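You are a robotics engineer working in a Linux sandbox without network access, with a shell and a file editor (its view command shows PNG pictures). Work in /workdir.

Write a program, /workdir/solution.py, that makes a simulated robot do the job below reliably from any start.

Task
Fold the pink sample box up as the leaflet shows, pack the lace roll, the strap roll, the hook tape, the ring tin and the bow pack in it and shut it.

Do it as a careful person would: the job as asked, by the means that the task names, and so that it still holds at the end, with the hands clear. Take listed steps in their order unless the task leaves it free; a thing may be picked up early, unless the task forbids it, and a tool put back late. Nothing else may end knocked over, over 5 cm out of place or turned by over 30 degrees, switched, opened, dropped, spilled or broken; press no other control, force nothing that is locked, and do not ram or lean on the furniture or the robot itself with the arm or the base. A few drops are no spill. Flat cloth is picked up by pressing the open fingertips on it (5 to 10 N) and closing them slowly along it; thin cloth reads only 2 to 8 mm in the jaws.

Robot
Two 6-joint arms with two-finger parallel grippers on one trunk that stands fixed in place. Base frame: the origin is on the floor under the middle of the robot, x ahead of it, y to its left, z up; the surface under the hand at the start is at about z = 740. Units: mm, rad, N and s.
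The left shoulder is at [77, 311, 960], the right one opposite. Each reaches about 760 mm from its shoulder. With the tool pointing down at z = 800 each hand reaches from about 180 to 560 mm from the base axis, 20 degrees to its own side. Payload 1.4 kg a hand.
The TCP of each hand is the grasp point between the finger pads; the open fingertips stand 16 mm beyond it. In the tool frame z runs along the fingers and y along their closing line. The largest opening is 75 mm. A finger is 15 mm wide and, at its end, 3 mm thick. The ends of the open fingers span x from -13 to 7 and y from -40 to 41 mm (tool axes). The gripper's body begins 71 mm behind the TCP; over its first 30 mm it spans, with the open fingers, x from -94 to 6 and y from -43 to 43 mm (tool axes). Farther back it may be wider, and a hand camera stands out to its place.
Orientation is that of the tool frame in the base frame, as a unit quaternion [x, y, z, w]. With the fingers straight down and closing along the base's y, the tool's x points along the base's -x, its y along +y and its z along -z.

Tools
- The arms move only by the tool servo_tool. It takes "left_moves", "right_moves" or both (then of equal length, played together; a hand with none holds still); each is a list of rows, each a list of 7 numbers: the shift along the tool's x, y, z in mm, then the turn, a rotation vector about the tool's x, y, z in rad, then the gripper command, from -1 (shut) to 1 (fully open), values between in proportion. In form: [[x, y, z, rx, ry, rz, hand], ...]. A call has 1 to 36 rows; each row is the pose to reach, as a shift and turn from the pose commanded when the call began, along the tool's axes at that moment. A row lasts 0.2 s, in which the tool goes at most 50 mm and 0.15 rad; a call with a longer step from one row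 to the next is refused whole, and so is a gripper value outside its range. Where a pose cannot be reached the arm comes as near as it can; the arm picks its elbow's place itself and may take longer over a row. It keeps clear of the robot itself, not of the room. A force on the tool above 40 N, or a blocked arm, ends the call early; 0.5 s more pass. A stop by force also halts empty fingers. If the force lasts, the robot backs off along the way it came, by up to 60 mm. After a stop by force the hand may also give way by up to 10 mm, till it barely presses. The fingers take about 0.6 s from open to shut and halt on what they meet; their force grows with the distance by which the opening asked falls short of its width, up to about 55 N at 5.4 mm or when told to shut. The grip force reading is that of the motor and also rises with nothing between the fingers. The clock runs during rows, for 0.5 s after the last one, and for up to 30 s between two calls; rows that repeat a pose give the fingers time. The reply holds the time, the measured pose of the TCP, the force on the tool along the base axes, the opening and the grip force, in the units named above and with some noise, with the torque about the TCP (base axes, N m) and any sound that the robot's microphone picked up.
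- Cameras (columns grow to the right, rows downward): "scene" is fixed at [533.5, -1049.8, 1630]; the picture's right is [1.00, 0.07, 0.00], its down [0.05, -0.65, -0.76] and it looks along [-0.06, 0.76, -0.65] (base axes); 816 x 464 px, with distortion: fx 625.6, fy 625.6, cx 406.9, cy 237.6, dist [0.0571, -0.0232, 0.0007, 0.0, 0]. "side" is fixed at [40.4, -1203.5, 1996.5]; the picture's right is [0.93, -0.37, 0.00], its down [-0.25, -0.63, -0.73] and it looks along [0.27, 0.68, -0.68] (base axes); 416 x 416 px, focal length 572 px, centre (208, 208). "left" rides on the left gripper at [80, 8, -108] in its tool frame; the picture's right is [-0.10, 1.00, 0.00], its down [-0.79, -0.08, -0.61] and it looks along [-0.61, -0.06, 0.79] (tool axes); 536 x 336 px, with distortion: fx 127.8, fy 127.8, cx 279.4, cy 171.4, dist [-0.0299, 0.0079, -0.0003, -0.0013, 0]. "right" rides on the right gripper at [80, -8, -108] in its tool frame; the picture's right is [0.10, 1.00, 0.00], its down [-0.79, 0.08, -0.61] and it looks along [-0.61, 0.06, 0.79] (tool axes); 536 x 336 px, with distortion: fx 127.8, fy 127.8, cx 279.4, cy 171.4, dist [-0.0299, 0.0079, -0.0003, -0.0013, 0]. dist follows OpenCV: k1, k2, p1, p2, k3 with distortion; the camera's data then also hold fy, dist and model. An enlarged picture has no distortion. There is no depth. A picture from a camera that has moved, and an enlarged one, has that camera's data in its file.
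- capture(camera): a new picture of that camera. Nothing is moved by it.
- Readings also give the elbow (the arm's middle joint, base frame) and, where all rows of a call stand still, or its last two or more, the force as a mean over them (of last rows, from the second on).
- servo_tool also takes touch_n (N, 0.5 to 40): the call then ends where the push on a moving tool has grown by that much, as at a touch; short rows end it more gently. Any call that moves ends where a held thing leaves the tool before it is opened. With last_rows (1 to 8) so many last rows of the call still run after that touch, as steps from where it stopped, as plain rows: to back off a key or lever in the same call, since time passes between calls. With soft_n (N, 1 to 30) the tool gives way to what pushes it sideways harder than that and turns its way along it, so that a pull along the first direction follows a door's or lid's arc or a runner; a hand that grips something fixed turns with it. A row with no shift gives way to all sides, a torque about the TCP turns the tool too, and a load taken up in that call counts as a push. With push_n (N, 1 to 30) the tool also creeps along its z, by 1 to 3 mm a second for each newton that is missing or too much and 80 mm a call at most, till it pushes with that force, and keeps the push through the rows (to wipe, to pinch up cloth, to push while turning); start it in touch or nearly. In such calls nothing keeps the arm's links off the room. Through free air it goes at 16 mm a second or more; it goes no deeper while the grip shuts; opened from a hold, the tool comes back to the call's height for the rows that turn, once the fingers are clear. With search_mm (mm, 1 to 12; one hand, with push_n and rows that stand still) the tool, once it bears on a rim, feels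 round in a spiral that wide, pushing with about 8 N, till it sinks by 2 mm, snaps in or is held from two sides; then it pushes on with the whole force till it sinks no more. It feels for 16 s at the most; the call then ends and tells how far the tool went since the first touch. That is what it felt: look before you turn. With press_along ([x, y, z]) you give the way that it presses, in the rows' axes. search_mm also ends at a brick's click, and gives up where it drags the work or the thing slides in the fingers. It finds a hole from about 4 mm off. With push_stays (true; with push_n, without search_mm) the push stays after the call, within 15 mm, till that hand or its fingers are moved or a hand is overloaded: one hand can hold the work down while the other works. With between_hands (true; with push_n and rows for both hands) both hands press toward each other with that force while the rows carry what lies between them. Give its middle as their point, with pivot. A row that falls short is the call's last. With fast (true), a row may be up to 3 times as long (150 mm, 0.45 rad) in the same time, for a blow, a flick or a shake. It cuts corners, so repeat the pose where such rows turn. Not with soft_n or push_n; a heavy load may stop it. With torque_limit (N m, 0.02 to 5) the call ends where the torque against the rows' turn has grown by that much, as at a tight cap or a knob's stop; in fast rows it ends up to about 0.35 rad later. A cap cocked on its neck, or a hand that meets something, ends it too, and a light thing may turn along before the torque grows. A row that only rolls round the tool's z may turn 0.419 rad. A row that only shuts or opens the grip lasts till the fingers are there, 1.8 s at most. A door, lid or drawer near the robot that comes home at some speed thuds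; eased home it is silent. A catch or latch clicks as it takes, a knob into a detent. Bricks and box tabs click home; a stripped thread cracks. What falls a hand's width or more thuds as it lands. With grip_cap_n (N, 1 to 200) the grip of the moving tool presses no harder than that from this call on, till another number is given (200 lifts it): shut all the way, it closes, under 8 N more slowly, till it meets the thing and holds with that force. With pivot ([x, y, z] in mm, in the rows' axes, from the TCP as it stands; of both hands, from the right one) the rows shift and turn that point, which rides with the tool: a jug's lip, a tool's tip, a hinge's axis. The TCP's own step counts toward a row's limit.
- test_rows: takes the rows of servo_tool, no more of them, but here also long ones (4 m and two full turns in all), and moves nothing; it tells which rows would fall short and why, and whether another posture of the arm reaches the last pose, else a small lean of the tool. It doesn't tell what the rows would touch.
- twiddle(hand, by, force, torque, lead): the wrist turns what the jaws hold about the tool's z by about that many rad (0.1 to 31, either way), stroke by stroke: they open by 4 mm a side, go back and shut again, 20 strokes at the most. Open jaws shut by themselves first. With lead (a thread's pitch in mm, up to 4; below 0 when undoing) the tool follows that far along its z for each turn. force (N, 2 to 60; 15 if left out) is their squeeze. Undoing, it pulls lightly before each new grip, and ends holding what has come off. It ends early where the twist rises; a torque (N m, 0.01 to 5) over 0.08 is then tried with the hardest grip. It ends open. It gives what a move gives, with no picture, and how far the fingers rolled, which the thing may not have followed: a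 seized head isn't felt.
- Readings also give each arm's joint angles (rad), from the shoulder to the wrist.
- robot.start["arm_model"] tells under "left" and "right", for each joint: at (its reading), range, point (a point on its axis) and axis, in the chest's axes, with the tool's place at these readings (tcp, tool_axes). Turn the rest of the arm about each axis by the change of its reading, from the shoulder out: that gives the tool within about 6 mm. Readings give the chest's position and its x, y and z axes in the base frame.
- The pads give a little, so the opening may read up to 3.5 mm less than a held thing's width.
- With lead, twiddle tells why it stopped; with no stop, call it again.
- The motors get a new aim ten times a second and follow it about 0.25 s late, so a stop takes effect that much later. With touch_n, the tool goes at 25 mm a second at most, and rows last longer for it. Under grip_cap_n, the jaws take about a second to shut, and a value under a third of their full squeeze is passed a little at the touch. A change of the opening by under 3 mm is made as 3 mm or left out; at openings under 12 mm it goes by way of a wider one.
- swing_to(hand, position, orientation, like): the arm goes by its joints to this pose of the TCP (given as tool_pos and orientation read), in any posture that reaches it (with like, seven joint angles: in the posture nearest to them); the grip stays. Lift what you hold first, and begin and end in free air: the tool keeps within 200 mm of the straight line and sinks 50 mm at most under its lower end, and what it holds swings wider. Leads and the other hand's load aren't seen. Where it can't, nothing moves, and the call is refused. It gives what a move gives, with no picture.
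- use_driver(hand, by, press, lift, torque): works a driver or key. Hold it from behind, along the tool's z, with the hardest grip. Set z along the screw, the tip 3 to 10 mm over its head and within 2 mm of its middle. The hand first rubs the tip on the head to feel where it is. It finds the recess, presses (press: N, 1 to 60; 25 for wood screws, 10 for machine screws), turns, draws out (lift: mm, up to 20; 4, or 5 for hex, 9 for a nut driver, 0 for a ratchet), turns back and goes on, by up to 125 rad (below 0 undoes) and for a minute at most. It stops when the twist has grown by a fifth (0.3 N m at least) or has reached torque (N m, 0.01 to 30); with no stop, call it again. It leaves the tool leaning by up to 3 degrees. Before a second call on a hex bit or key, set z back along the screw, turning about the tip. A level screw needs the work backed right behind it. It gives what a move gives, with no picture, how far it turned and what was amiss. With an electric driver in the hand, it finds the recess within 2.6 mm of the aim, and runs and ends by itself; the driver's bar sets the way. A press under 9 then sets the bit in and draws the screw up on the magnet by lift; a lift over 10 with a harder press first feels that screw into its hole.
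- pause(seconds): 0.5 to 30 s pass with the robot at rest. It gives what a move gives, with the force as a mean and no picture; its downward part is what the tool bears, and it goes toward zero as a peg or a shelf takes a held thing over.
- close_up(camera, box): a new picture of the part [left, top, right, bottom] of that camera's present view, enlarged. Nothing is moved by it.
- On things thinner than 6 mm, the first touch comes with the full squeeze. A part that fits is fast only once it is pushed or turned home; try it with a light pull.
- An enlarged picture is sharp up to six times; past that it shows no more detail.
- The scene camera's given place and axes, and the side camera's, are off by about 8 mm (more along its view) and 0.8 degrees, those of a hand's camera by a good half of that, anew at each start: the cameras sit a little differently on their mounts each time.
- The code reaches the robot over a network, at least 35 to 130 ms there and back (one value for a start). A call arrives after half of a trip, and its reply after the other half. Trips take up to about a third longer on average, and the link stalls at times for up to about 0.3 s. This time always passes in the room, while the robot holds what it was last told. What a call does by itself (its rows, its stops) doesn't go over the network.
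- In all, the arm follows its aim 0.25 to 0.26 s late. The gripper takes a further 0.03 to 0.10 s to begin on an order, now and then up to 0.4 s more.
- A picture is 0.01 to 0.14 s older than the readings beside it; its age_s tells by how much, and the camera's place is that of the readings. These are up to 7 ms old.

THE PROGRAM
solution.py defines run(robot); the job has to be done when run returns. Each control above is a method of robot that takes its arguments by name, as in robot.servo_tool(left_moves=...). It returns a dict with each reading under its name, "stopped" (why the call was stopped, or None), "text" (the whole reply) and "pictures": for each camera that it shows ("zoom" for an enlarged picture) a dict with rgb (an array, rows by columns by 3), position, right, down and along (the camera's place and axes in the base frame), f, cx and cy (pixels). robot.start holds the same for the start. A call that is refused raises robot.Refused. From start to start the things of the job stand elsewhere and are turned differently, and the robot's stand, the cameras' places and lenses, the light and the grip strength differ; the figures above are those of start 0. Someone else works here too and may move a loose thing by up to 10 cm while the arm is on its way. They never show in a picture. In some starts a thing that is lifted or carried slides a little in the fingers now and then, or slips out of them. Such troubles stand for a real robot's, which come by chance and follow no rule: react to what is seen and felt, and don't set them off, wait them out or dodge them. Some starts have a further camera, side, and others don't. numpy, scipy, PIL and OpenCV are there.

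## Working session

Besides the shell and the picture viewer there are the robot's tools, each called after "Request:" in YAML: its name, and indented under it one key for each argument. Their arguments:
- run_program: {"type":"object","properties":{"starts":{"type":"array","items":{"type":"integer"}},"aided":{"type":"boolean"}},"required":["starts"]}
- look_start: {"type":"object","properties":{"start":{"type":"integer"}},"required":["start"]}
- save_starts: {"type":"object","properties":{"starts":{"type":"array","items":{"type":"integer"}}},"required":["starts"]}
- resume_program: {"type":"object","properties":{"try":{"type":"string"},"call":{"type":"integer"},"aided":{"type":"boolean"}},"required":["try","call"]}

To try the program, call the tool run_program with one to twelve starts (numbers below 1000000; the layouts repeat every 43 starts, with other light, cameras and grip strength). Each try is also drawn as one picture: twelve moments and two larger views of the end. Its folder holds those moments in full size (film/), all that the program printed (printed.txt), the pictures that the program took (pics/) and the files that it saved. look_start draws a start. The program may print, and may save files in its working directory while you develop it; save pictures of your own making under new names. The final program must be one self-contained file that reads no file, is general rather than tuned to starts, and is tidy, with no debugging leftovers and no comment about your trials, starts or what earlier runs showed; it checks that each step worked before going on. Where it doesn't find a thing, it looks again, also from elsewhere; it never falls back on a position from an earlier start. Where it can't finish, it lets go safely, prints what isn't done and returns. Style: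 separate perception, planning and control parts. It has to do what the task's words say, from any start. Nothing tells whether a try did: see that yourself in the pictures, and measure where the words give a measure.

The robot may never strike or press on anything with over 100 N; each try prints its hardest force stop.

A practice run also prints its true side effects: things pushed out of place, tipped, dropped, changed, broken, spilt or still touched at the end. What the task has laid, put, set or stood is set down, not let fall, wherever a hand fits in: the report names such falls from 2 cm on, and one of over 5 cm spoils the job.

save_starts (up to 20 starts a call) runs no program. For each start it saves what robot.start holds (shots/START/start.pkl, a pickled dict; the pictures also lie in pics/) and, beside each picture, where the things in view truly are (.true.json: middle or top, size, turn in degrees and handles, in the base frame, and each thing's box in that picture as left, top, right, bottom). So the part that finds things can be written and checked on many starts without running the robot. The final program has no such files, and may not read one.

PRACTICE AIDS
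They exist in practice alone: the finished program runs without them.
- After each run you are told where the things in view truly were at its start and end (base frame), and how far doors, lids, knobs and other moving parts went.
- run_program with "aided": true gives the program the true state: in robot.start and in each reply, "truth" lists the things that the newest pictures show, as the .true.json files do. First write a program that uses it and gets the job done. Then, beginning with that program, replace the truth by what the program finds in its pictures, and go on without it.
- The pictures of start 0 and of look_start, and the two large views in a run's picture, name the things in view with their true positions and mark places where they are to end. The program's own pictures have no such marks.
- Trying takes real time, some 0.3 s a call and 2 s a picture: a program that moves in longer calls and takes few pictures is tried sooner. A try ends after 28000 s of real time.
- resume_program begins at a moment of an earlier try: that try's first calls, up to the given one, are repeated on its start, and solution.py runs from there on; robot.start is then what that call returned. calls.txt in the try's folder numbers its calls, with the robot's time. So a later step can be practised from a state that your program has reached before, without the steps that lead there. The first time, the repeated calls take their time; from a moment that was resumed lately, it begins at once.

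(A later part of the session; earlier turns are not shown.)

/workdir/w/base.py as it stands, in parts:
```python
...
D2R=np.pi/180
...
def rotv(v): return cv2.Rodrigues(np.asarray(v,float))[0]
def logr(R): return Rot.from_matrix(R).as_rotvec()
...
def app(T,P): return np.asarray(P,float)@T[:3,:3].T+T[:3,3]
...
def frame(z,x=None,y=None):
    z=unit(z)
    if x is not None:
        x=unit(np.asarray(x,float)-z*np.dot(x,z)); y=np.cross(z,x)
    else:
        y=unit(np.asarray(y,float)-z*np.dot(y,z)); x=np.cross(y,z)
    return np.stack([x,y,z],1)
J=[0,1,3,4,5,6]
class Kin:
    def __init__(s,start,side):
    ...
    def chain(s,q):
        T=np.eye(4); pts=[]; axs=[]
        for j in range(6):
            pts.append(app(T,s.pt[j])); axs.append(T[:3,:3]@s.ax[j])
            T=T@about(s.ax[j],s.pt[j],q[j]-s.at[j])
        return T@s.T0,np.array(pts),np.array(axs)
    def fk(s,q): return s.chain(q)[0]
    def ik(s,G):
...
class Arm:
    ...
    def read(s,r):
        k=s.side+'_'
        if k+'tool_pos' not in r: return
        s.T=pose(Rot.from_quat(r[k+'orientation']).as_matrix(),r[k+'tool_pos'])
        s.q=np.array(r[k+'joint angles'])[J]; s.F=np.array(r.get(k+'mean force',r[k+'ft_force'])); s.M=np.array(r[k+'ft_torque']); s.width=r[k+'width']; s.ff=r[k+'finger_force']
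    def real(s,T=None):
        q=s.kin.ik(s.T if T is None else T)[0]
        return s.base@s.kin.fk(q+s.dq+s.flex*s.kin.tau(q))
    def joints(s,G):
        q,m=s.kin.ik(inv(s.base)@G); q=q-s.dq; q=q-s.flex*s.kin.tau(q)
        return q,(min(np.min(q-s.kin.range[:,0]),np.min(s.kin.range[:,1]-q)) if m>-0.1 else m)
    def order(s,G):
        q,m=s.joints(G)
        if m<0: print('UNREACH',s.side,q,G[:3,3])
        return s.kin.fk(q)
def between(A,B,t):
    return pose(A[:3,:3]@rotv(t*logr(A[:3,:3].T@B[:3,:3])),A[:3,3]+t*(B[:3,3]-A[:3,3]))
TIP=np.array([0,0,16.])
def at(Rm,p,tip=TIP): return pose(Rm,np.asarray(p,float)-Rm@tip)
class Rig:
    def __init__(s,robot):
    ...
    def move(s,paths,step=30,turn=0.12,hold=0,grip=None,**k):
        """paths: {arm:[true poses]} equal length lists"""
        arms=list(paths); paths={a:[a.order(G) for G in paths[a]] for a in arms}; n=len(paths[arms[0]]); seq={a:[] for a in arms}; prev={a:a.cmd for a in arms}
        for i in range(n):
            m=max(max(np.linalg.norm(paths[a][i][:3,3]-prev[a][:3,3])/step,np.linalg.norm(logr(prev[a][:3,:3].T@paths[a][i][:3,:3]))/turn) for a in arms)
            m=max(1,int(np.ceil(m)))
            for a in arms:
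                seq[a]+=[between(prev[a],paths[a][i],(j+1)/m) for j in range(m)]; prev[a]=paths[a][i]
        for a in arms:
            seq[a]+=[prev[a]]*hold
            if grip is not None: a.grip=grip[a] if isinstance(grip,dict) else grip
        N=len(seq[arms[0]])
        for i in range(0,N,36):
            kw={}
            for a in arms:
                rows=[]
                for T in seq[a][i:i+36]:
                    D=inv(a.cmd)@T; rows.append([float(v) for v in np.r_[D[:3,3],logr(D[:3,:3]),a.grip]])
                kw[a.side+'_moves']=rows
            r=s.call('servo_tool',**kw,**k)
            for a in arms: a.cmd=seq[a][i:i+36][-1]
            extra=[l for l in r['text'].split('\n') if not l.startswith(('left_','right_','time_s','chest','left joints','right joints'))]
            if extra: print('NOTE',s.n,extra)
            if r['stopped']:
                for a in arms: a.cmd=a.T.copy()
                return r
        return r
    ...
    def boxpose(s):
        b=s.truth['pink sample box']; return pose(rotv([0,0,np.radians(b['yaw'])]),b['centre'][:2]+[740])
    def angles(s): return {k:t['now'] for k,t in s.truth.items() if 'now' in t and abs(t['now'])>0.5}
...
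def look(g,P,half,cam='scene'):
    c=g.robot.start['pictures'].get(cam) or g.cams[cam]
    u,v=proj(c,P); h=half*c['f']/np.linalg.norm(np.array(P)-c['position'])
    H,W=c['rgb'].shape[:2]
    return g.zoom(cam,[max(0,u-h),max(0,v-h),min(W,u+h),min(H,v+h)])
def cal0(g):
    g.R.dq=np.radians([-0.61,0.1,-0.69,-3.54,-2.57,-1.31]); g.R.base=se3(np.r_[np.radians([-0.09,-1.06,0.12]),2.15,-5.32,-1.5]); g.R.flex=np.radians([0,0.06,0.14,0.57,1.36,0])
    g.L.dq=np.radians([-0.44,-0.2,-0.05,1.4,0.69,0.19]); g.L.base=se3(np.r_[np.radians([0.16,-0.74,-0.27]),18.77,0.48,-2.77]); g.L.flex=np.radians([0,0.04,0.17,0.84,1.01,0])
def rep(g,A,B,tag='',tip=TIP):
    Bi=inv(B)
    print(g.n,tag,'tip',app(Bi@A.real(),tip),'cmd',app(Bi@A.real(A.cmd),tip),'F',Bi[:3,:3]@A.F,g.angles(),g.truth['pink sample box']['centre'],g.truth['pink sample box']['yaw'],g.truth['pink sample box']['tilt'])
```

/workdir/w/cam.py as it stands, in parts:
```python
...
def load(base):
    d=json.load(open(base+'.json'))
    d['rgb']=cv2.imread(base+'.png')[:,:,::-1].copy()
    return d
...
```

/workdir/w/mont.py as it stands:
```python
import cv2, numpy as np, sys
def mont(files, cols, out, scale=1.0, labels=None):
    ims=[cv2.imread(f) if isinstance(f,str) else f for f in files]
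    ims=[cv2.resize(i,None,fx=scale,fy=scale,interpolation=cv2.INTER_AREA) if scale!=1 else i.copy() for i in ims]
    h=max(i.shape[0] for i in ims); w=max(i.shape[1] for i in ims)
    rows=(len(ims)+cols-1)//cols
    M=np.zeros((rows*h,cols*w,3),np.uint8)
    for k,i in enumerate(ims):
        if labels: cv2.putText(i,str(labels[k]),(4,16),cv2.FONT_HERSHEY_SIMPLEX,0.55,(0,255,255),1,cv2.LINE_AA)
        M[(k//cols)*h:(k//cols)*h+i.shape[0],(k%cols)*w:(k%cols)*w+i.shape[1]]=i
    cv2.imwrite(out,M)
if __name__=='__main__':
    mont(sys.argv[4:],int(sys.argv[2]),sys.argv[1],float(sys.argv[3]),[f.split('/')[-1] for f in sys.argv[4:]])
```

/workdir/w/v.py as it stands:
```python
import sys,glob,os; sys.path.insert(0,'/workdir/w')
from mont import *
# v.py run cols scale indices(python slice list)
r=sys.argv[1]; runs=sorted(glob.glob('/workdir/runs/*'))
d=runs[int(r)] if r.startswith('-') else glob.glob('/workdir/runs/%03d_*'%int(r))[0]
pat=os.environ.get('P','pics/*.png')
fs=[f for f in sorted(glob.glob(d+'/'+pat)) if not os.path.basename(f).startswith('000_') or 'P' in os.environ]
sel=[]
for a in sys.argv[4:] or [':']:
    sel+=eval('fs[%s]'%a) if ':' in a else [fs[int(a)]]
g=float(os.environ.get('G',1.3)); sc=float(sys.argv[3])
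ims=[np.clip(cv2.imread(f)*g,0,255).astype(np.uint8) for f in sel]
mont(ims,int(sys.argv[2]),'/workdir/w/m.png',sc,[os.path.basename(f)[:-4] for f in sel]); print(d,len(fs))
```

View /workdir/w/m.png

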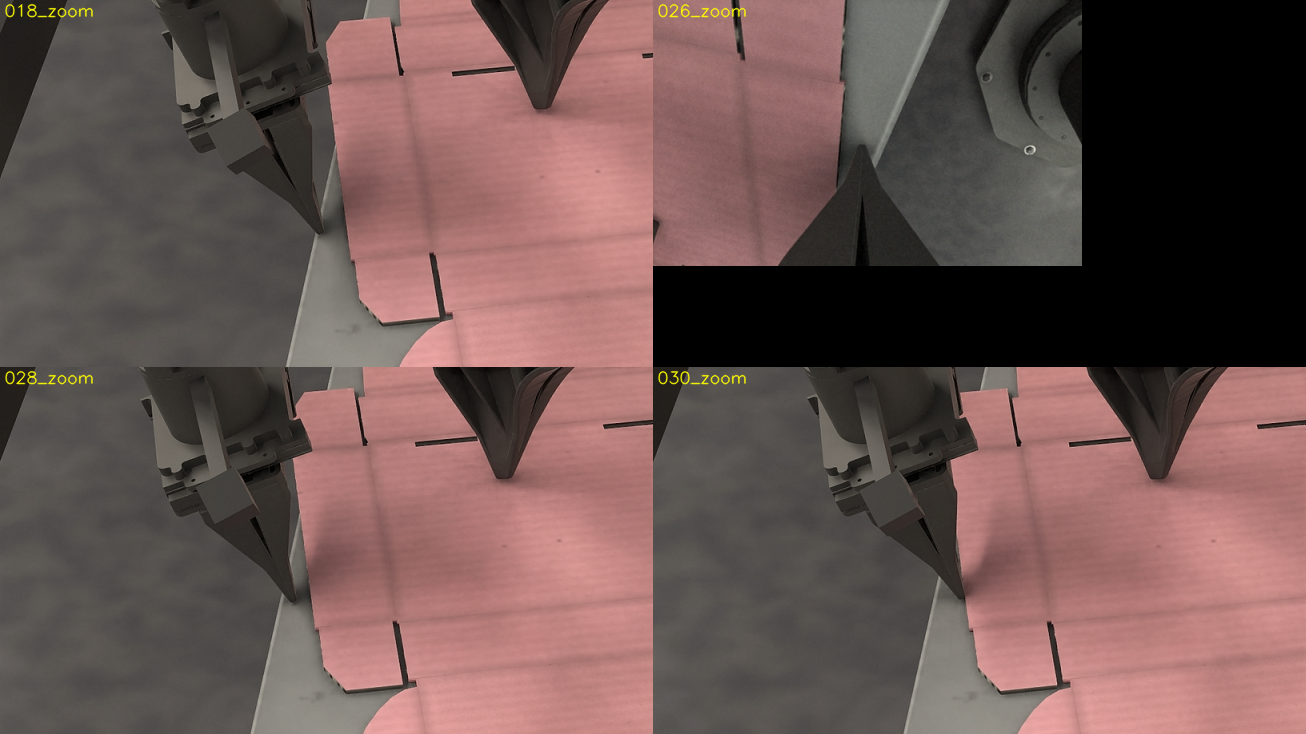

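```bash
cd /workdir; cat > w/e4.py <<'E'
def run(robot):
    g=Rig(robot); cal0(g); B=g.boxpose(); L,R=g.L,g.R
    rng=np.random.default_rng(1); data=[]
    for A,p,z,x in ((R,[430,-330,740],[0.2,0,-1],[-1,0,0]),(R,[420,-480,740],[0.5,-0.5,-1],[-0.3,1,0]),(L,[450,470,740],[0.3,0.3,-1],[-1,-1,0])):
        Rm=frame(z,x=x); p=np.array(p,float)
        g.move({A:[at(Rm,p+[0,0,80]),at(Rm,p+[0,0,10])]},grip=-1,hold=1)
        for i in range(22):
            d=np.r_[rng.normal(size=2)*7,-rng.uniform(10,30)] if i else np.array([0,0,-15])
            g.move({A:[at(rotv(rng.normal(size=3)*0.03)@Rm,p+d)]},step=10,hold=2)
            data.append(dict(side=A.side,T=A.T,cmd=A.cmd,F=A.F,M=A.M,q=A.q,contact=1))
        g.move({A:[at(Rm,p+[0,0,80])]})
        for i in range(14):
            g.move({A:[at(rotv(rng.normal(size=3)*0.1)@Rm,p+[0,0,80]+rng.normal(size=3)*15)]},step=10,hold=2)
            data.append(dict(side=A.side,T=A.T,cmd=A.cmd,F=A.F,M=A.M,q=A.q,contact=0))
    pickle.dump(dict(data=data,start=robot.start),open('k.pkl','wb'))
E
cat w/base.py w/e4.py > solution.py
```

```text
(no output)
```

Request:
run_program:
  starts: [0]
  aided: true

```text
start 0: the program ran to its end; ended at 176 s after 114 calls; force stops 9, the hardest at 46 N; side effects: none; picture: runs/009_start0/film.png
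truly, at the start (base frame, mm): pink sample box middle [466.0, 69.0, 741.0], turned -167.0 degrees; lace roll middle [466.0, 343.0, 752.0], turned 137.0 degrees; pink sample box inside top [467.0, 67.0, 743.0], turned -167.0 degrees; strap roll middle [613.0, 293.0, 749.0], turned 169.0 degrees; hook tape middle [696.0, -281.0, 754.0], turned 41.0 degrees; ring tin middle [546.0, -323.0, 750.0], turned -33.0 degrees; bow pack middle [530.0, -407.0, 751.0], turned -65.0 degrees; pink sample box right lid wing middle [400.0, -158.0, 741.0], turned to 0.0 degrees (shut 90.0, open 0.0); pink sample box right back ear middle [368.0, -60.0, 741.0], turned to 0.0 degrees (shut 90.0, open 0.0); pink sample box lid middle [511.0, -130.0, 741.0], turned to 0.0 degrees (shut 90.0, open 0.0); pink sample box lid flap middle [532.0, -222.0, 741.0], turned to 0.0 degrees (shut 90.0, open 0.0); pink sample box back wall middle [489.0, -33.0, 741.0], turned to -0.0 degrees (shut 90.0, open 0.0); pink sample box right side middle [345.0, 41.0, 741.0], turned to 0.0 degrees (shut 90.0, open 0.0); pink sample box inner wall middle [432.0, 220.0, 741.0], turned to 0.0 degrees (shut 90.0, open 0.0); pink sample box left lid wing middle [623.0, -107.0, 741.0], turned to 0.0 degrees (shut 90.0, open 0.0); pink sample box wall top middle [438.0, 196.0, 741.0], turned to -0.0 degrees (shut 90.0, open 0.0)
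truly, at the end (base frame, mm): pink sample box middle [466.0, 69.0, 741.0], turned -167.0 degrees; lace roll middle [466.0, 343.0, 752.0], turned 137.0 degrees; pink sample box inside top [467.0, 67.0, 743.0], turned -167.0 degrees; strap roll middle [613.0, 293.0, 749.0], turned 169.0 degrees; hook tape middle [696.0, -281.0, 754.0], turned 41.0 degrees; ring tin middle [546.0, -323.0, 750.0], turned -33.0 degrees; bow pack middle [530.0, -407.0, 751.0], turned -65.0 degrees; pink sample box inner wall middle [432.0, 220.0, 741.0], turned to 0.0 degrees (shut 90.0, open 0.0); pink sample box wall top middle [438.0, 196.0, 741.0], turned to -0.0 degrees (shut 90.0, open 0.0); pink sample box left front ear middle [564.0, 200.0, 741.0], turned to -0.0 degrees (shut 90.0, open 0.0); pink sample box front wall middle [443.0, 170.0, 741.0], turned to -0.0 degrees (shut 90.0, open 0.0); pink sample box lid flap middle [532.0, -222.0, 741.0], turned to 0.0 degrees (shut 90.0, open 0.0); pink sample box right lid wing middle [400.0, -158.0, 741.0], turned to 0.0 degrees (shut 90.0, open 0.0); pink sample box right front ear middle [322.0, 146.0, 741.0], turned to -0.0 degrees (shut 90.0, open 0.0); pink sample box lid middle [511.0, -130.0, 741.0], turned to 0.0 degrees (shut 90.0, open 0.0); pink sample box left side middle [587.0, 96.0, 741.0], turned to 0.0 degrees (shut 90.0, open 0.0)
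truly, parts that move: pink sample box right lid wing turns from 90 (shut) to 0 (open) degrees: 0 at the start, 0 to 0 on the way, 0 at the end; pink sample box right back ear turns from 90 (shut) to 0 (open) degrees: 0 at the start, 0 to 0 on the way, 0 at the end; pink sample box lid turns from 90 (shut) to 0 (open) degrees: 0 at the start, 0 to 0 on the way, 0 at the end; pink sample box lid flap turns from 90 (shut) to 0 (open) degrees: 0 at the start, 0 to 0 on the way, 0 at the end; pink sample box back wall turns from 90 (shut) to 0 (open) degrees: -0 at the start, -0 to -0 on the way, -0 at the end; pink sample box right side turns from 90 (shut) to 0 (open) degrees: 0 at the start, 0 to 0 on the way, 0 at the end; pink sample box inner wall turns from 90 (shut) to 0 (open) degrees: 0 at the start, 0 to 0 on the way, 0 at the end; pink sample box left lid wing turns from 90 (shut) to 0 (open) degrees: 0 at the start, 0 to 0 on the way, 0 at the end
s so far: 9, the hardest at 46 N']
NOTE 65 ['stops so far: 9, the hardest at 46 N']
NOTE 66 ['stops so far: 9, the hardest at 46 N']
NOTE 67 ['stops so far: 9, the hardest at 46 N']
NOTE 68 ['stops so far: 9, the hardest at 46 N']
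NOTE 69 ['stops so far: 9, the hardest at 46 N']
NOTE 70 ['stops so far: 9, the hardest at 46 N']
NOTE 71 ['stops so far: 9, the hardest at 46 N']
NOTE 72 ['stops so far: 9, the hardest at 46 N']
NOTE 73 ['stops so far: 9, the hardest at 46 N']
NOTE 74 ['stops so far: 9, the hardest at 46 N']
NOTE 75 ['stops so far: 9, the hardest at 46 N']
NOTE 76 ['stops so far: 9, the hardest at 46 N']
NOTE 77 ['stops so far: 9, the hardest at 46 N']
NOTE 78 ['stops so far: 9, the hardest at 46 N']
NOTE 79 ['stops so far: 9, the hardest at 46 N']
NOTE 80 ['stops so far: 9, the hardest at 46 N']
NOTE 81 ['stops so far: 9, the hardest at 46 N']
NOTE 82 ['stops so far: 9, the hardest at 46 N']
NOTE 83 ['stops so far: 9, the hardest at 46 N']
NOTE 84 ['stops so far: 9, the hardest at 46 N']
NOTE 85 ['stops so far: 9, the hardest at 46 N']
NOTE 86 ['stops so far: 9, the hardest at 46 N']
NOTE 87 ['stops so far: 9, the hardest at 46 N']
NOTE 88 ['stops so far: 9, the hardest at 46 N']
NOTE 89 ['stops so far: 9, the hardest at 46 N']
NOTE 90 ['stops so far: 9, the hardest at 46 N']
NOTE 91 ['stops so far: 9, the hardest at 46 N']
NOTE 92 ['stops so far: 9, the hardest at 46 N']
NOTE 93 ['stops so far: 9, the hardest at 46 N']
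NOTE 94 ['stops so far: 9, the hardest at 46 N']
NOTE 95 ['stops so far: 9, the hardest at 46 N']
NOTE 96 ['stops so far: 9, the hardest at 46 N']
NOTE 97 ['stops so far: 9, the hardest at 46 N']
NOTE 98 ['stops so far: 9, the hardest at 46 N']
NOTE 99 ['stops so far: 9, the hardest at 46 N']
NOTE 100 ['stops so far: 9, the hardest at 46 N']
NOTE 101 ['stops so far: 9, the hardest at 46 N']
NOTE 102 ['stops so far: 9, the hardest at 46 N']
NOTE 103 ['stops so far: 9, the hardest at 46 N']
NOTE 104 ['stops so far: 9, the hardest at 46 N']
NOTE 105 ['stops so far: 9, the hardest at 46 N']
NOTE 106 ['stops so far: 9, the hardest at 46 N']
NOTE 107 ['stops so far: 9, the hardest at 46 N']
NOTE 108 ['stops so far: 9, the hardest at 46 N']
NOTE 109 ['stops so far: 9, the hardest at 46 N']
NOTE 110 ['stops so far: 9, the hardest at 46 N']
NOTE 111 ['stops so far: 9, the hardest at 46 N']
NOTE 112 ['stops so far: 9, the hardest at 46 N']
NOTE 113 ['stops so far: 9, the hardest at 46 N']
NOTE 114 ['stops so far: 9, the hardest at 46 N']
```

```bash
cd /workdir; cat > w/o4.py <<'E'
import sys,glob; sys.path.insert(0,'w')
from base import *
D=pickle.load(open(sorted(glob.glob('runs/*/k.pkl'))[-1],'rb'))
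for side in ('right','left'):
    k=Kin(D['start'],side); E=[];TT=[];C=[]
    for d in D['data']:
        if d['side']!=side: continue
        q=k.ik(d['T'])[0]; qc=k.ik(d['cmd'])[0]; T,p,a=k.chain(q)
        Jm=np.r_[np.cross(a,T[:3,3]-p).T/1000,a.T]
        E.append(qc-q); TT.append(-Jm.T@np.r_[d['F'],d['M']]); C.append(d['contact'])
    E=np.array(E);TT=np.array(TT);C=np.array(C)>0
    for j in range(6):
        A=np.c_[E[:,j],np.ones(len(E))]; x=np.linalg.lstsq(A,TT[:,j],rcond=None)[0]
        print(side,j,x,'res %.3f'%np.std(A@x-TT[:,j]),'range',np.ptp(TT[:,j]).round(2),'free err mrad',(E[~C,j]*1000).round(0)[:14])
E
python3 w/o4.py
```

```text
right 0 [50.42 -0.01] res 0.221 range 1.61 free err mrad [-0. -4.  5. -3. -1. -0. -5. -2.  3. -1.  3. -5. -0.  2.]
right 1 [66.61  0.58] res 1.233 range 8.5 free err mrad [ -4.  -4.   9.  -6.   3.  -6.   5.  -7.  -5.   5.   2.   0.   5. -11.]
right 2 [71.47  0.03] res 0.831 range 6.15 free err mrad [  0.   6. -12.   5.  -0.   4.  -4.   3.   4.  -1.   2.  -1.  -2.   6.]
right 3 [ 9.62 -0.21] res 0.640 range 3.59 free err mrad [-2. -9.  9.  2. -6.  1.  2.  2. -7.  0. -7.  1. -2. -6.]
right 4 [5.29 0.01] res 0.132 range 0.86 free err mrad [ 1. -7.  8. -4.  8.  7. -4.  3.  8.  6.  6. -9. -4.  6.]
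right 5 [8.37 0.03] res 0.077 range 0.6 free err mrad [-1. -7.  8. -7.  1. -4. -7.  3.  3. -0. -0. -7.  5.  7.]
left 0 [61.98  0.04] res 0.157 range 1.58 free err mrad [-2.  0. -1.  1. -2.  4. -4.  1. -5.  2. -3.  4.  2. -1.]
left 1 [71.98  0.27] res 0.597 range 6.14 free err mrad [  4.  -5.  -8.   2.   3.  -7. -10.   7.   3. -13.   7.   6. -10.  -8.]
left 2 [87.74 -0.21] res 0.721 range 3.82 free err mrad [  4.   5.  -2.   1. -12.   3.   8.  -6.  -5.  13. -11.  -2.   5.   4.]
left 3 [11.94  0.05] res 0.680 range 3.04 free err mrad [ -3.  -4.   9.   1.  14.  -2.  -4.   5.   6. -12.  12.   4.  -8.  -1.]
left 4 [ 7.64 -0.02] res 0.118 range 0.69 free err mrad [-3.  0. -0.  5. -3. 10. -2.  3. -1. -3. -5.  2.  6. -8.]
left 5 [10.43  0.01] res 0.069 range 0.43 free err mrad [ 6. -6.  4. -4. -3.  4.  0.  5. -6.  3.  5.  5.  1. -7.]
```

```bash
cd /workdir; head -5 runs/009_start0/printed.txt; python3 - <<'E'
import sys,glob; sys.path.insert(0,'w')
from base import *
D=pickle.load(open(sorted(glob.glob('runs/*/k.pkl'))[-1],'rb'))
for i,d in enumerate(D['data']):
    if i<8 or 36<=i<46 or 72<=i<78: print(i,d['T'][:3,3]-d['cmd'][:3,3],np.degrees(logr(d['T'][:3,:3]@d['cmd'][:3,:3].T)),d['F'],d['M'],d['q'])
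for side,sl in (('right',slice(0,36)),('left',slice(72,108))):
    k=Kin(D['start'],side); E=[];TT=[]
    for d in D['data'][sl]:
        q=k.ik(d['T'])[0]; qc=k.ik(d['cmd'])[0]; T,p,a=k.chain(q)
        if np.allclose(d['T'],d['cmd']): continue
        Jm=np.r_[np.cross(a,T[:3,3]-p).T/1000,a.T]
        E.append(qc-q); TT.append(-Jm.T@np.r_[d['F'],d['M']])
    E=np.array(E);TT=np.array(TT)
    for j in range(6):
        A=np.c_[E[:,j],np.ones(len(E))]; x=np.linalg.lstsq(A,TT[:,j],rcond=None)[0]
        print(side,j,len(E),x,'res %.3f'%np.std(A@x-TT[:,j]),'range',np.ptp(TT[:,j]).round(2))
E
```

```text
NOTE 43 ['stops so far: 1, the hardest at 44 N', 'stopped in row 3 (right hand): the force on the tool passed its limit at 44 N (the readings are from after the stop); the commanded pose is now the measured one']
NOTE 44 ['stops so far: 1, the hardest at 44 N']
NOTE 45 ['stops so far: 1, the hardest at 44 N']
NOTE 46 ['stops so far: 1, the hardest at 44 N']
NOTE 47 ['stops so far: 1, the hardest at 44 N']
0 [-1.9   0.78 15.67] [-0.3  -0.48 -0.21] [-5.48  0.37  9.84] [-0.02 -0.09 -0.05] [-0.06  0.7   1.82  0.51  1.6  -0.05]
1 [ 7.06 -3.2  19.31] [-0.67 -1.17 -0.11] [ 0.   -0.99 12.08] [ 0.12 -0.13  0.01] [-0.04  0.68  1.85  0.47  1.63 -0.04]
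2 [-3.7   0.33 21.98] [-0.31  0.98  0.36] [-6.    0.7  13.64] [ 0.02 -0.07  0.05] [-0.04  0.69  1.83  0.5   1.63 -0.03]
3 [-5.76  0.57 19.31] [ 0.04  1.22 -0.35] [-5.8   0.18 10.66] [ 0.02  0.02 -0.04] [-0.04  0.69  1.83  0.5   1.63 -0.03]
4 [ 0.85 -5.55 31.2 ] [-1.95  0.51  0.2 ] [-3.71  0.06 20.68] [ 0.15 -0.12 -0.02] [ 0.    0.65  1.92  0.39  1.73 -0.01]
5 [ 1.1  -0.78 30.26] [-1.07  0.03  0.57] [-4.37  1.08 16.08] [0.03 0.03 0.07] [-0.04  0.73  1.76  0.58  1.64 -0.01]
6 [  1.13 -10.45  29.69] [-2.09  0.41  0.51] [-1.73 -2.01 17.53] [ 0.07 -0.06  0.06] [-0.04  0.68  1.86  0.46  1.63  0.01]
7 [-2.45  0.35 28.34] [-0.13  0.92 -0.32] [-3.88  0.67 16.18] [ 0.08  0.   -0.04] [-0.04  0.7   1.83  0.5   1.63  0.  ]
36 [ 1.27 -0.03 16.87] [-0.31 -0.66  0.34] [-10.56   4.87  19.74] [ 0.03 -0.17 -0.03] [-0.42  0.56  2.29 -0.26  1.82  0.89]
37 [ 9.11  2.02 29.47] [ 0.05 -2.59  1.02] [-15.78   8.93  30.65] [ 0.07 -0.25 -0.01] [-0.43  0.56  2.31 -0.29  1.81  0.88]
38 [-3.41  2.39 15.21] [0.34 0.24 0.93] [-13.     5.35  18.64] [ 0.05 -0.25  0.09] [-0.41  0.56  2.28 -0.23  1.85  0.92]
39 [0. 0. 0.] [0. 0. 0.] [0.1 0.1 1.7] [0.01 0.04 0.05] [-0.43  0.55  2.26 -0.18  1.81  0.89]
40 [15.18 -3.18 12.26] [-0.72 -3.33  0.23] [-3.53  1.87 10.12] [ 0.1  -0.07  0.08] [-0.4   0.55  2.32 -0.3   1.88  0.91]
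41 [ 9.85 -1.53 16.83] [-1.07 -2.8   0.31] [-10.68   6.22  19.52] [ 0.06 -0.19 -0.05] [-0.46  0.56  2.35 -0.39  1.75  0.84]
42 [ 5.79  8.44 12.49] [ 1.21 -1.55  1.75] [-10.84   5.72  17.8 ] [ 0.07 -0.24  0.11] [-0.44  0.56  2.27 -0.22  1.79  0.87]
43 [ 3.46 -1.43 13.8 ] [-0.3  -1.18  0.56] [-9.58  3.34 17.33] [ 0.15 -0.12  0.06] [-0.43  0.56  2.28 -0.24  1.81  0.92]
44 [ 2.03 -3.07 13.07] [-1.3  -0.84  0.24] [-10.12   4.29  15.6 ] [ 0.06 -0.19  0.04] [-0.39  0.56  2.26 -0.21  1.91  0.94]
45 [ 9.51 -1.37 18.52] [-1.11 -2.27  0.  ] [-10.4    6.21  20.57] [ 0.04 -0.13 -0.05] [-0.43  0.56  2.3  -0.29  1.8   0.87]
72 [ 1.78  2.15 18.16] [ 0.1   0.16 -0.65] [-3.1  -1.07 11.93] [-0.11  0.12 -0.02] [-0.39  0.66  1.91  0.16  1.72  0.37]
73 [ 5.27  1.74 24.16] [ 0.74 -0.47 -0.96] [-2.73 -2.17 16.22] [-0.09  0.15 -0.08] [-0.38  0.65  1.95  0.1   1.77  0.39]
74 [ 0.81  3.44 23.45] [1.32 0.26 0.15] [-7.51 -3.59 14.74] [-0.04  0.16  0.  ] [-0.38  0.66  1.91  0.15  1.74  0.32]
75 [ 9.23  6.05 30.52] [ 1.78 -1.37 -0.63] [-6.36 -2.88 17.05] [-0.13  0.16 -0.06] [-0.36  0.67  1.9   0.16  1.79  0.37]
76 [ 0.22  4.45 27.06] [ 1.29  0.56 -0.62] [-7.83 -2.6  16.15] [-0.09  0.14 -0.08] [-0.36  0.7   1.82  0.26  1.8   0.38]
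77 [ 3.4   2.6  16.26] [ 1.03 -0.07  0.  ] [ 1.07 -0.11  8.83] [-0.04  0.12  0.05] [-0.4   0.66  1.9   0.17  1.7   0.36]
right 0 36 [63.65  0.  ] res 0.152 range 1.59
right 1 36 [67.75  0.19] res 0.714 range 6.91
right 2 36 [77.4  0. ] res 0.651 range 3.87
right 3 36 [14.16  0.2 ] res 0.625 range 2.71
right 4 36 [9.5 0. ] res 0.099 range 0.85
right 5 36 [8.07 0.  ] res 0.034 range 0.36
left 0 36 [61.98  0.04] res 0.157 range 1.58
left 1 36 [71.98  0.27] res 0.597 range 6.14
left 2 36 [87.74 -0.21] res 0.721 range 3.82
left 3 36 [11.94  0.05] res 0.680 range 3.04
left 4 36 [ 7.64 -0.02] res 0.118 range 0.69
left 5 36 [10.43  0.01] res 0.069 range 0.43
```

```bash
cd /workdir; python3 - <<'E'
import sys,glob; sys.path.insert(0,'w')
from base import *
D=pickle.load(open(sorted(glob.glob('runs/*/k.pkl'))[-1],'rb'))
for side,sl in (('right',slice(0,10)),('right',slice(36,46)),('left',slice(72,82)),('left',slice(94,100))):
    k=Kin(D['start'],side); E=[];TT=[]
    for d in D['data'][sl]:
        q=k.ik(d['T'])[0]; qc=k.ik(d['cmd'])[0]; T,p,a=k.chain(q)
        Jm=np.r_[np.cross(a,T[:3,3]-p).T/1000,a.T]
        print(((qc-q)*1000).round(0),-Jm.T@np.r_[d['F'],d['M']], np.linalg.solve(Jm.T,-(qc-q)*[80,80,80,10,10,10]), d['F'])
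    print()
E
```

```text
[ -4.  51. -15. -28.  -5.  -7.] [ 0.07  2.35 -0.43 -1.41 -0.08 -0.05] [-17.44   1.88  10.28  -0.37  -4.15   0.09] [-5.48  0.37  9.84]
[  3.  45.  20. -44. -11.   2.] [ 0.35  4.28  2.28 -0.01 -0.18  0.06] [-0.76 -0.52 11.24  0.13  0.12 -0.02] [ 0.   -0.99 12.08]
[ -4.  55.  10. -82.  -6.   4.] [-0.14  3.52 -0.01 -1.61 -0.07  0.06] [-6.03  1.   13.9  -0.06 -0.87  0.09] [-6.    0.7  13.64]
[ -1.  50.   5. -77.  -1.  -7.] [ 0.13  2.45 -0.53 -1.6  -0.12 -0.01] [-7.15  0.67 12.52  0.02 -1.17 -0.  ] [-5.8   0.18 10.66]
[  -1.   76.   24. -108.  -33.    9.] [ 0.09  6.44  2.34 -0.8  -0.39  0.08] [-4.16  0.49 20.5   0.14  0.06 -0.02] [-3.71  0.06 20.68]
[ -7.  73.  15. -88. -18.   4.] [-0.34  4.61  0.9  -1.55 -0.    0.08] [-7.97  1.74 17.22 -0.3  -1.54  0.14] [-4.37  1.08 16.08]
[  10.   71.   25. -100.  -34.   24.] [ 0.71  5.74  2.5  -0.52 -0.43  0.18] [-2.88 -2.37 18.49  0.25  0.13  0.11] [-1.73 -2.01 17.53]
[  -2.   69.   18. -103.   -4.   -7.] [-0.1   4.76  1.23 -1.21 -0.02 -0.02] [-5.25  0.88 17.59  0.03 -0.54 -0.05] [-3.88  0.67 16.18]
[ -1.  66.  11. -82.  -4.  -6.] [-0.16  3.94  0.38 -1.56 -0.02 -0.09] [-8.43  0.8  15.96 -0.01 -1.53  0.02] [-5.27  1.06 14.63]
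[  -7.   64.   16. -102.   10.   -3.] [-0.71  4.24  0.43 -1.7   0.19 -0.05] [-4.87  1.9  16.14 -0.07 -0.57  0.03] [-5.45  2.35 15.54]

[ -0.  62.  -8. -39.   3.   5.] [ 0.09  4.98 -0.37 -0.38 -0.11  0.03] [-11.57   5.41  19.54  -0.    -0.44   0.08] [-10.56   4.87  19.74]
[ -4. 101. -11. -48.  24.   1.] [-0.47  7.69 -0.64 -0.51  0.19  0.01] [-17.95   9.28  31.92   0.04  -0.63   0.1 ] [-15.78   8.93  30.65]
[  2.  64. -14. -52.  13.  15.] [ 0.2   4.14 -1.61 -1.05 -0.17  0.22] [-14.42   5.24  20.27   0.1   -0.98   0.37] [-13.     5.35  18.64]
[0. 0. 0. 0. 0. 0.] [-0.1   0.6   0.38  0.13  0.03  0.03] [-0.  0. -0. -0.  0. -0.] [0.1 0.1 1.7]
[-3. 20. 10. 26. 10. -5.] [-0.15  2.93  0.63  0.25  0.02 -0.  ] [-0.    0.74  5.16  0.17  0.18 -0.01] [-3.53  1.87 10.12]
[-6. 47. -9. 14.  4. -3.] [-0.34  4.75 -0.74 -0.2   0.31 -0.1 ] [-9.4   6.14 14.31 -0.58 -0.66 -0.12] [-10.68   6.22  19.52]
[-10.  45.  -9. -20.  37.   2.] [-0.29  4.21 -1.02 -0.77  0.22  0.13] [-8.92  6.19 13.49 -0.3  -0.79  0.13] [-10.84   5.72  17.8 ]
[  3.  45.  -5. -17.  10.  10.] [ 0.37  4.36 -0.32 -0.42 -0.07  0.09] [-8.86  2.79 13.64  0.07 -0.56  0.23] [-9.58  3.34 17.33]
[ -0.  43.  -9.  -7. -12.  12.] [ 0.14  3.63 -1.01 -0.75 -0.26  0.14] [-10.16   3.92  12.34  -0.32  -1.09   0.35] [-10.12   4.29  15.6 ]
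[-9. 54. -3. -9. -5. -7.] [-0.39  5.19 -0.38 -0.34  0.13 -0.02] [-8.04  6.52 16.4  -0.42 -0.2  -0.23] [-10.4    6.21  20.57]

[  3.  42.  21. -63.   3.  14.] [ 0.09  4.04  1.42 -0.21 -0.09  0.07] [ 0.81  1.   11.58 -0.84  1.37 -0.01] [-3.1  -1.07 11.93]
[ -3.  59.  18. -62.  -2.  16.] [-0.45  5.73  2.45  0.13 -0.04  0.12] [-3.24 -2.04 15.41 -0.4   0.67 -0.02] [-2.73 -2.17 16.22]
[ -3.  60.  13. -68. -23.   5.] [-0.11  4.15  0.03 -1.23 -0.17  0.15] [-5.27 -3.16 15.15  0.06  0.2   0.11] [-7.51 -3.59 14.74]
[ -2.  71.  21. -55. -16.  16.] [-0.1   5.31  1.08 -0.84 -0.22  0.21] [-4.93 -2.49 17.4  -0.2   0.22 -0.05] [-6.36 -2.88 17.05]
[  0.  64.  18. -79. -19.  19.] [ 0.23  4.74  0.32 -1.41 -0.38  0.31] [-4.65 -1.84 15.88 -0.24  0.24 -0.04] [-7.83 -2.6  16.15]
[ -4.  36.  18. -46. -16.   2.] [-0.18  3.65  2.41  0.62  0.01 -0.07] [ 1.16 -0.81  9.63 -0.23  1.2   0.18] [ 1.07 -0.11  8.83]
[   1.   74.    6. -112.  -19.   27.] [ 0.    5.46  0.3  -1.53 -0.36  0.3 ] [-10.87  -3.75  18.82  -0.03  -0.69  -0.26] [-9.17 -3.83 18.74]
[ -3.  42.  19. -72. -35.   7.] [-0.12  3.94  1.63 -0.1  -0.11  0.08] [ 0.85 -0.92 11.79 -0.27  1.5   0.29] [-1.88 -1.13 11.32]
[ -2.  38.  17. -60.  -6.   8.] [-0.26  3.43  1.7   0.19  0.03  0.01] [ 0.29 -0.6  10.65 -0.44  1.24  0.09] [-0.75 -1.    9.43]
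[  3.  37.   8. -53.  -0.   7.] [ 0.2   2.42 -0.83 -1.32 -0.12  0.16] [-3.74 -1.    9.8  -0.25  0.14 -0.04] [-7.35 -2.62 10.06]

[-2.  4.  4. -3. -3.  6.] [-0.1  -0.14 -0.91 -0.78  0.02  0.03] [ 0.73  0.05  1.13 -0.01  0.24 -0.05] [-2.85 -1.55  0.6 ]
[ 0. -5.  5. -4.  0. -6.] [-0.12  0.28  1.57  1.13  0.08 -0.12] [ 3.09  1.17 -0.02 -0.34  0.73  0.13] [ 4.77  1.86 -0.95]
[-1. -8. -2.  9. -0.  4.] [ 0.07 -0.3  -0.15  0.03  0.03  0.01] [ 1.1   0.28 -1.75  0.04  0.09 -0.04] [ 0.09  0.3  -0.9 ]
[ 1.  2.  1.  1.  5. -4.] [ 0.1   0.22 -0.22 -0.28 -0.06  0.05] [-0.25  0.14  0.48 -0.1  -0.06 -0.  ] [-1.27 -0.19  1.15]
[ -2.   3. -12.  14.  -3.  -3.] [-0.24 -0.33 -0.96 -0.66  0.11  0.02] [-5.54 -2.94 -1.93  0.77 -1.55  0.11] [-2.37 -1.59 -0.08]
[ 4. -7.  3. -2. 10.  4.] [ 0.25  0.18  1.44  1.   -0.1  -0.07] [ 2.42  1.8  -0.75 -0.43  0.53 -0.08] [ 4.22  2.12 -1.21]
```

```bash
cd /workdir; python3 - <<'E'
s=open('w/base.py').read()
s=s.replace('''    def order(s,G):
        q,m=s.joints(G)
        if m<0: print('UNREACH',s.side,q,G[:3,3])
        return s.kin.fk(q)''','''    def order(s,G):
        F=None
        if isinstance(G,tuple): G,F,tip=G
        q,m=s.joints(G)
        if m<0: print('UNREACH',s.side,q,G[:3,3])
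        if F is not None:
            T,p,a=s.kin.chain(q); t=np.cross(a,app(T,tip)-p)@np.asarray(F,float)/1000
            q=q+t*(1/KQ+s.flex)
        return s.kin.fk(q)''')
s=s.replace("J=[0,1,3,4,5,6]","J=[0,1,3,4,5,6]\nKQ=np.array([80,80,80,10,10,10.])")
s=s.replace("'chest','left joints'","'chest','stops so','left joints'")
s=s.replace('''def rep(g,A,B,tag='',tip=TIP):''','''def placer(B):
    def P(Rm,x,y,z,F=None,tip=TIP):
        G=at(B[:3,:3]@Rm,app(B,[x,y,z]),tip)
        return G if F is None else (G,B[:3,:3]@np.array(F,float),tip)
    return P
def rep(g,A,B,tag='',tip=TIP):''')
s=s.replace("""'cmd',app(Bi@A.real(A.cmd),tip),'F',Bi[:3,:3]@A.F,g.angles(),g.truth['pink sample box']['centre'],g.truth['pink sample box']['yaw'],g.truth['pink sample box']['tilt'])""","""'F',(Bi[:3,:3]@A.F).round(1),g.angles(),app(Bi,g.truth['pink sample box']['centre']).round(),g.truth['pink sample box']['yaw'],g.truth['pink sample box']['tilt'])""")
open('w/base.py','w').write(s)
E
cat > w/e3.py <<'E'
def run(robot):
    g=Rig(robot); cal0(g); B=g.boxpose(); L,R=g.L,g.R; P=placer(B)
    RL=frame([0.2,0.7,-1],x=[0.0,-1,0])
    if L.joints(P(RL,40,-30,5))[1]<0: RL=frame([0.2,0.7,-1],x=[1,-1,0])
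    g.move({L:[P(RL,60,-40,60),P(RL,60,-40,12)]},grip=-1,hold=1)
    g.move({L:[P(RL,60,-40,5),P(RL,60,-40,6,[0,0,-14])]},step=5,hold=2); rep(g,L,B)
    RR=frame([-0.5,-0.3,-1],y=[1,0,0])
    print(R.joints(P(RR,160,50,0)))
    g.move({R:[P(RR,153,60,60),P(RR,153,60,12)]},grip=-1,hold=2); rep(g,R,B)
    g.move({R:[P(RR,153,60,2,[0,0,-3])]},step=3,hold=2); rep(g,R,B)
    for fx in (2,4,6,8):
        g.move({R:[P(RR,149,60,2,[-fx,0,-2.5])]},step=3,hold=1); rep(g,R,B)
    look(g,app(B,[140,50,20]),60)
    for a in (0,5,10,15,20,30,45,60,75,90):
        r=47; c,s=np.cos(a*D2R),np.sin(a*D2R)
        g.move({R:[P(RR,102+r*c,60,2+r*s,[-5*c-1*s,0,-5*s*c+1*c])]},step=3,hold=1); look(g,app(B,[120,50,20]),60); rep(g,R,B,a)
    g.move({R:[P(RR,170,60,50)]},step=10,hold=1); look(g,app(B,[120,50,20]),100); rep(g,R,B)
E
cat w/base.py w/e3.py > solution.py
```

```text
(no output)
```

Request:
run_program:
  starts: [0]
  aided: true

```text
start 0: the program ran to its end; ended at 38 s after 31 calls; force stops 0; side effects: trim box is still touched; picture: runs/010_start0/film.png
truly, at the start (base frame, mm): pink sample box middle [466.0, 69.0, 741.0], turned -167.0 degrees; lace roll middle [466.0, 343.0, 752.0], turned 137.0 degrees; pink sample box inside top [467.0, 67.0, 743.0], turned -167.0 degrees; strap roll middle [613.0, 293.0, 749.0], turned 169.0 degrees; hook tape middle [696.0, -281.0, 754.0], turned 41.0 degrees; ring tin middle [546.0, -323.0, 750.0], turned -33.0 degrees; bow pack middle [530.0, -407.0, 751.0], turned -65.0 degrees; pink sample box right lid wing middle [400.0, -158.0, 741.0], turned to 0.0 degrees (shut 90.0, open 0.0); pink sample box right back ear middle [368.0, -60.0, 741.0], turned to 0.0 degrees (shut 90.0, open 0.0);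 pink sample box lid middle [511.0, -130.0, 741.0], turned to 0.0 degrees (shut 90.0, open 0.0); pink sample box lid flap middle [532.0, -222.0, 741.0], turned to 0.0 degrees (shut 90.0, open 0.0); pink sample box back wall middle [489.0, -33.0, 741.0], turned to -0.0 degrees (shut 90.0, open 0.0); pink sample box right side middle [345.0, 41.0, 741.0], turned to 0.0 degrees (shut 90.0, open 0.0); pink sample box inner wall middle [432.0, 220.0, 741.0], turned to 0.0 degrees (shut 90.0, open 0.0); pink sample box left lid wing middle [623.0, -107.0, 741.0], turned to 0.0 degrees (shut 90.0, open 0.0); pink sample box wall top middle [438.0, 196.0, 741.0], turned to -0.0 degrees (shut 90.0, open 0.0)
truly, at the end (base frame, mm): pink sample box middle [467.0, 70.0, 741.0], turned -167.0 degrees; lace roll middle [466.0, 343.0, 752.0], turned 137.0 degrees; pink sample box inside top [468.0, 68.0, 743.0], turned -167.0 degrees; strap roll middle [613.0, 293.0, 749.0], turned 169.0 degrees; hook tape middle [696.0, -281.0, 754.0], turned 41.0 degrees; ring tin middle [546.0, -323.0, 750.0], turned -33.0 degrees; bow pack middle [530.0, -407.0, 751.0], turned -65.0 degrees; pink sample box front wall middle [443.0, 172.0, 742.0], turned to 0.0 degrees (shut 90.0, open 0.0); pink sample box right side middle [346.0, 41.0, 742.0], turned to 0.0 degrees (shut 90.0, open 0.0); pink sample box right front ear middle [322.0, 145.0, 742.0], turned to 0.0 degrees (shut 90.0, open 0.0); pink sample box right back ear middle [371.0, -60.0, 742.0], turned to 0.0 degrees (shut 90.0, open 0.0); pink sample box wall top middle [437.0, 197.0, 742.0], turned to -0.0 degrees (shut 90.0, open 0.0); pink sample box inner wall middle [431.0, 221.0, 742.0], turned to -0.0 degrees (shut 90.0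, open 0.0); pink sample box back wall middle [491.0, -31.0, 742.0], turned to 0.0 degrees (shut 90.0, open 0.0); pink sample box right lid wing middle [404.0, -157.0, 742.0], turned to 0.0 degrees (shut 90.0, open 0.0); pink sample box left side middle [588.0, 99.0, 742.0], turned to 0.0 degrees (shut 90.0, open 0.0)
truly, parts that move: pink sample box right lid wing turns from 90 (shut) to 0 (open) degrees: 0 at the start, 0 to 0 on the way, 0 at the end; pink sample box right back ear turns from 90 (shut) to 0 (open) degrees: 0 at the start, 0 to 0 on the way, 0 at the end; pink sample box lid turns from 90 (shut) to 0 (open) degrees: 0 at the start, 0 to 0 on the way, -0 at the end; pink sample box lid flap turns from 90 (shut) to 0 (open) degrees: 0 at the start, 0 to 0 on the way, 0 at the end; pink sample box back wall turns from 90 (shut) to 0 (open) degrees: -0 at the start, -0 to -0 on the way, 0 at the end; pink sample box right side turns from 90 (shut) to 0 (open) degrees: 0 at the start, 0 to 0 on the way, 0 at the end; pink sample box inner wall turns from 90 (shut) to 0 (open) degrees: 0 at the start, 0 to 0 on the way, -0 at the end; pink sample box left lid wing turns from 90 (shut) to 0 (open) degrees: 0 at the start, 0 to 0 on the way, 0 at the end
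2  tip [ 60.41 -43.68   3.76] F [-0.2  0.4 14.8] {} [ 0. -0.  1.] -167.0 0
(array([ 0.93,  0.55,  2.26, -0.13,  1.68, -0.8 ]), np.float64(0.7969881716993008))
3  tip [153.79  59.65  14.76] F [-0.6 -0.   1.5] {} [ 0. -0.  1.] -167.0 0
4  tip [158.76  64.12   3.34] F [ 3.7  1.5 11. ] {} [ 0. -0.  1.] -167.0 0
5  tip [157.77  64.03   3.31] F [7.2 0.3 9. ] {} [ 0. -0.  1.] -167.0 0
6  tip [143.32  60.44   6.05] F [ 3.4 -0.3  2.9] {} [-1.  0.  1.] -167.0 0
7  tip [116.58  52.61  21.55] F [-1.1 -1.8 -1. ] {} [-1. -1.  1.] -167.0 0
8  tip [101.6   50.97  32.84] F [ 1.1 -0.2  1.1] {} [-1. -1.  1.] -167.0 0
11 0 tip [106.23  50.1   31.89] F [-1.5 -1.  -1.1] {} [-1. -1.  1.] -167.0 0
13 5 tip [108.09  51.45  34.25] F [-1.  -1.5 -0.3] {} [-1. -1.  1.] -167.0 0
15 10 tip [110.14  51.53  36.54] F [-1.6 -0.1 -0.8] {} [-1. -1.  1.] -167.0 0
17 15 tip [111.68  53.48  37.63] F [ 0.1 -0.1 -3.6] {} [-1. -1.  1.] -167.0 0
19 20 tip [112.09  54.13  39.05] F [-0.2 -0.1 -2.1] {} [-1. -1.  1.] -167.0 0
21 30 tip [113.6   55.96  42.82] F [ 0.4  0.7 -1.2] {} [-1. -1.  1.] -167.0 0
23 45 tip [113.39  57.98  46.22] F [ 0.7  0.2 -0.5] {} [-1. -1.  1.] -167.0 0
25 60 tip [109.05  58.55  50.77] F [-0.5 -0.7 -0.2] {} [-1. -1.  1.] -167.0 0
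27 75 tip [101.69  58.93  55.7 ] F [0.6 0.7 0.3] {} [-1. -1.  1.] -167.0 0
29 90 tip [94.62 58.49 55.55] F [1.8 0.7 1.7] {} [-1. -1.  1.] -167.0 0
31  tip [170.21  59.66  48.58] F [-0.5 -1.4 -1.2] {} [-1. -1.  1.] -167.0 0
```

```bash
cd /workdir; python3 w/v.py -1 4 0.55
```

```text
/workdir/runs/010_start0 12
```

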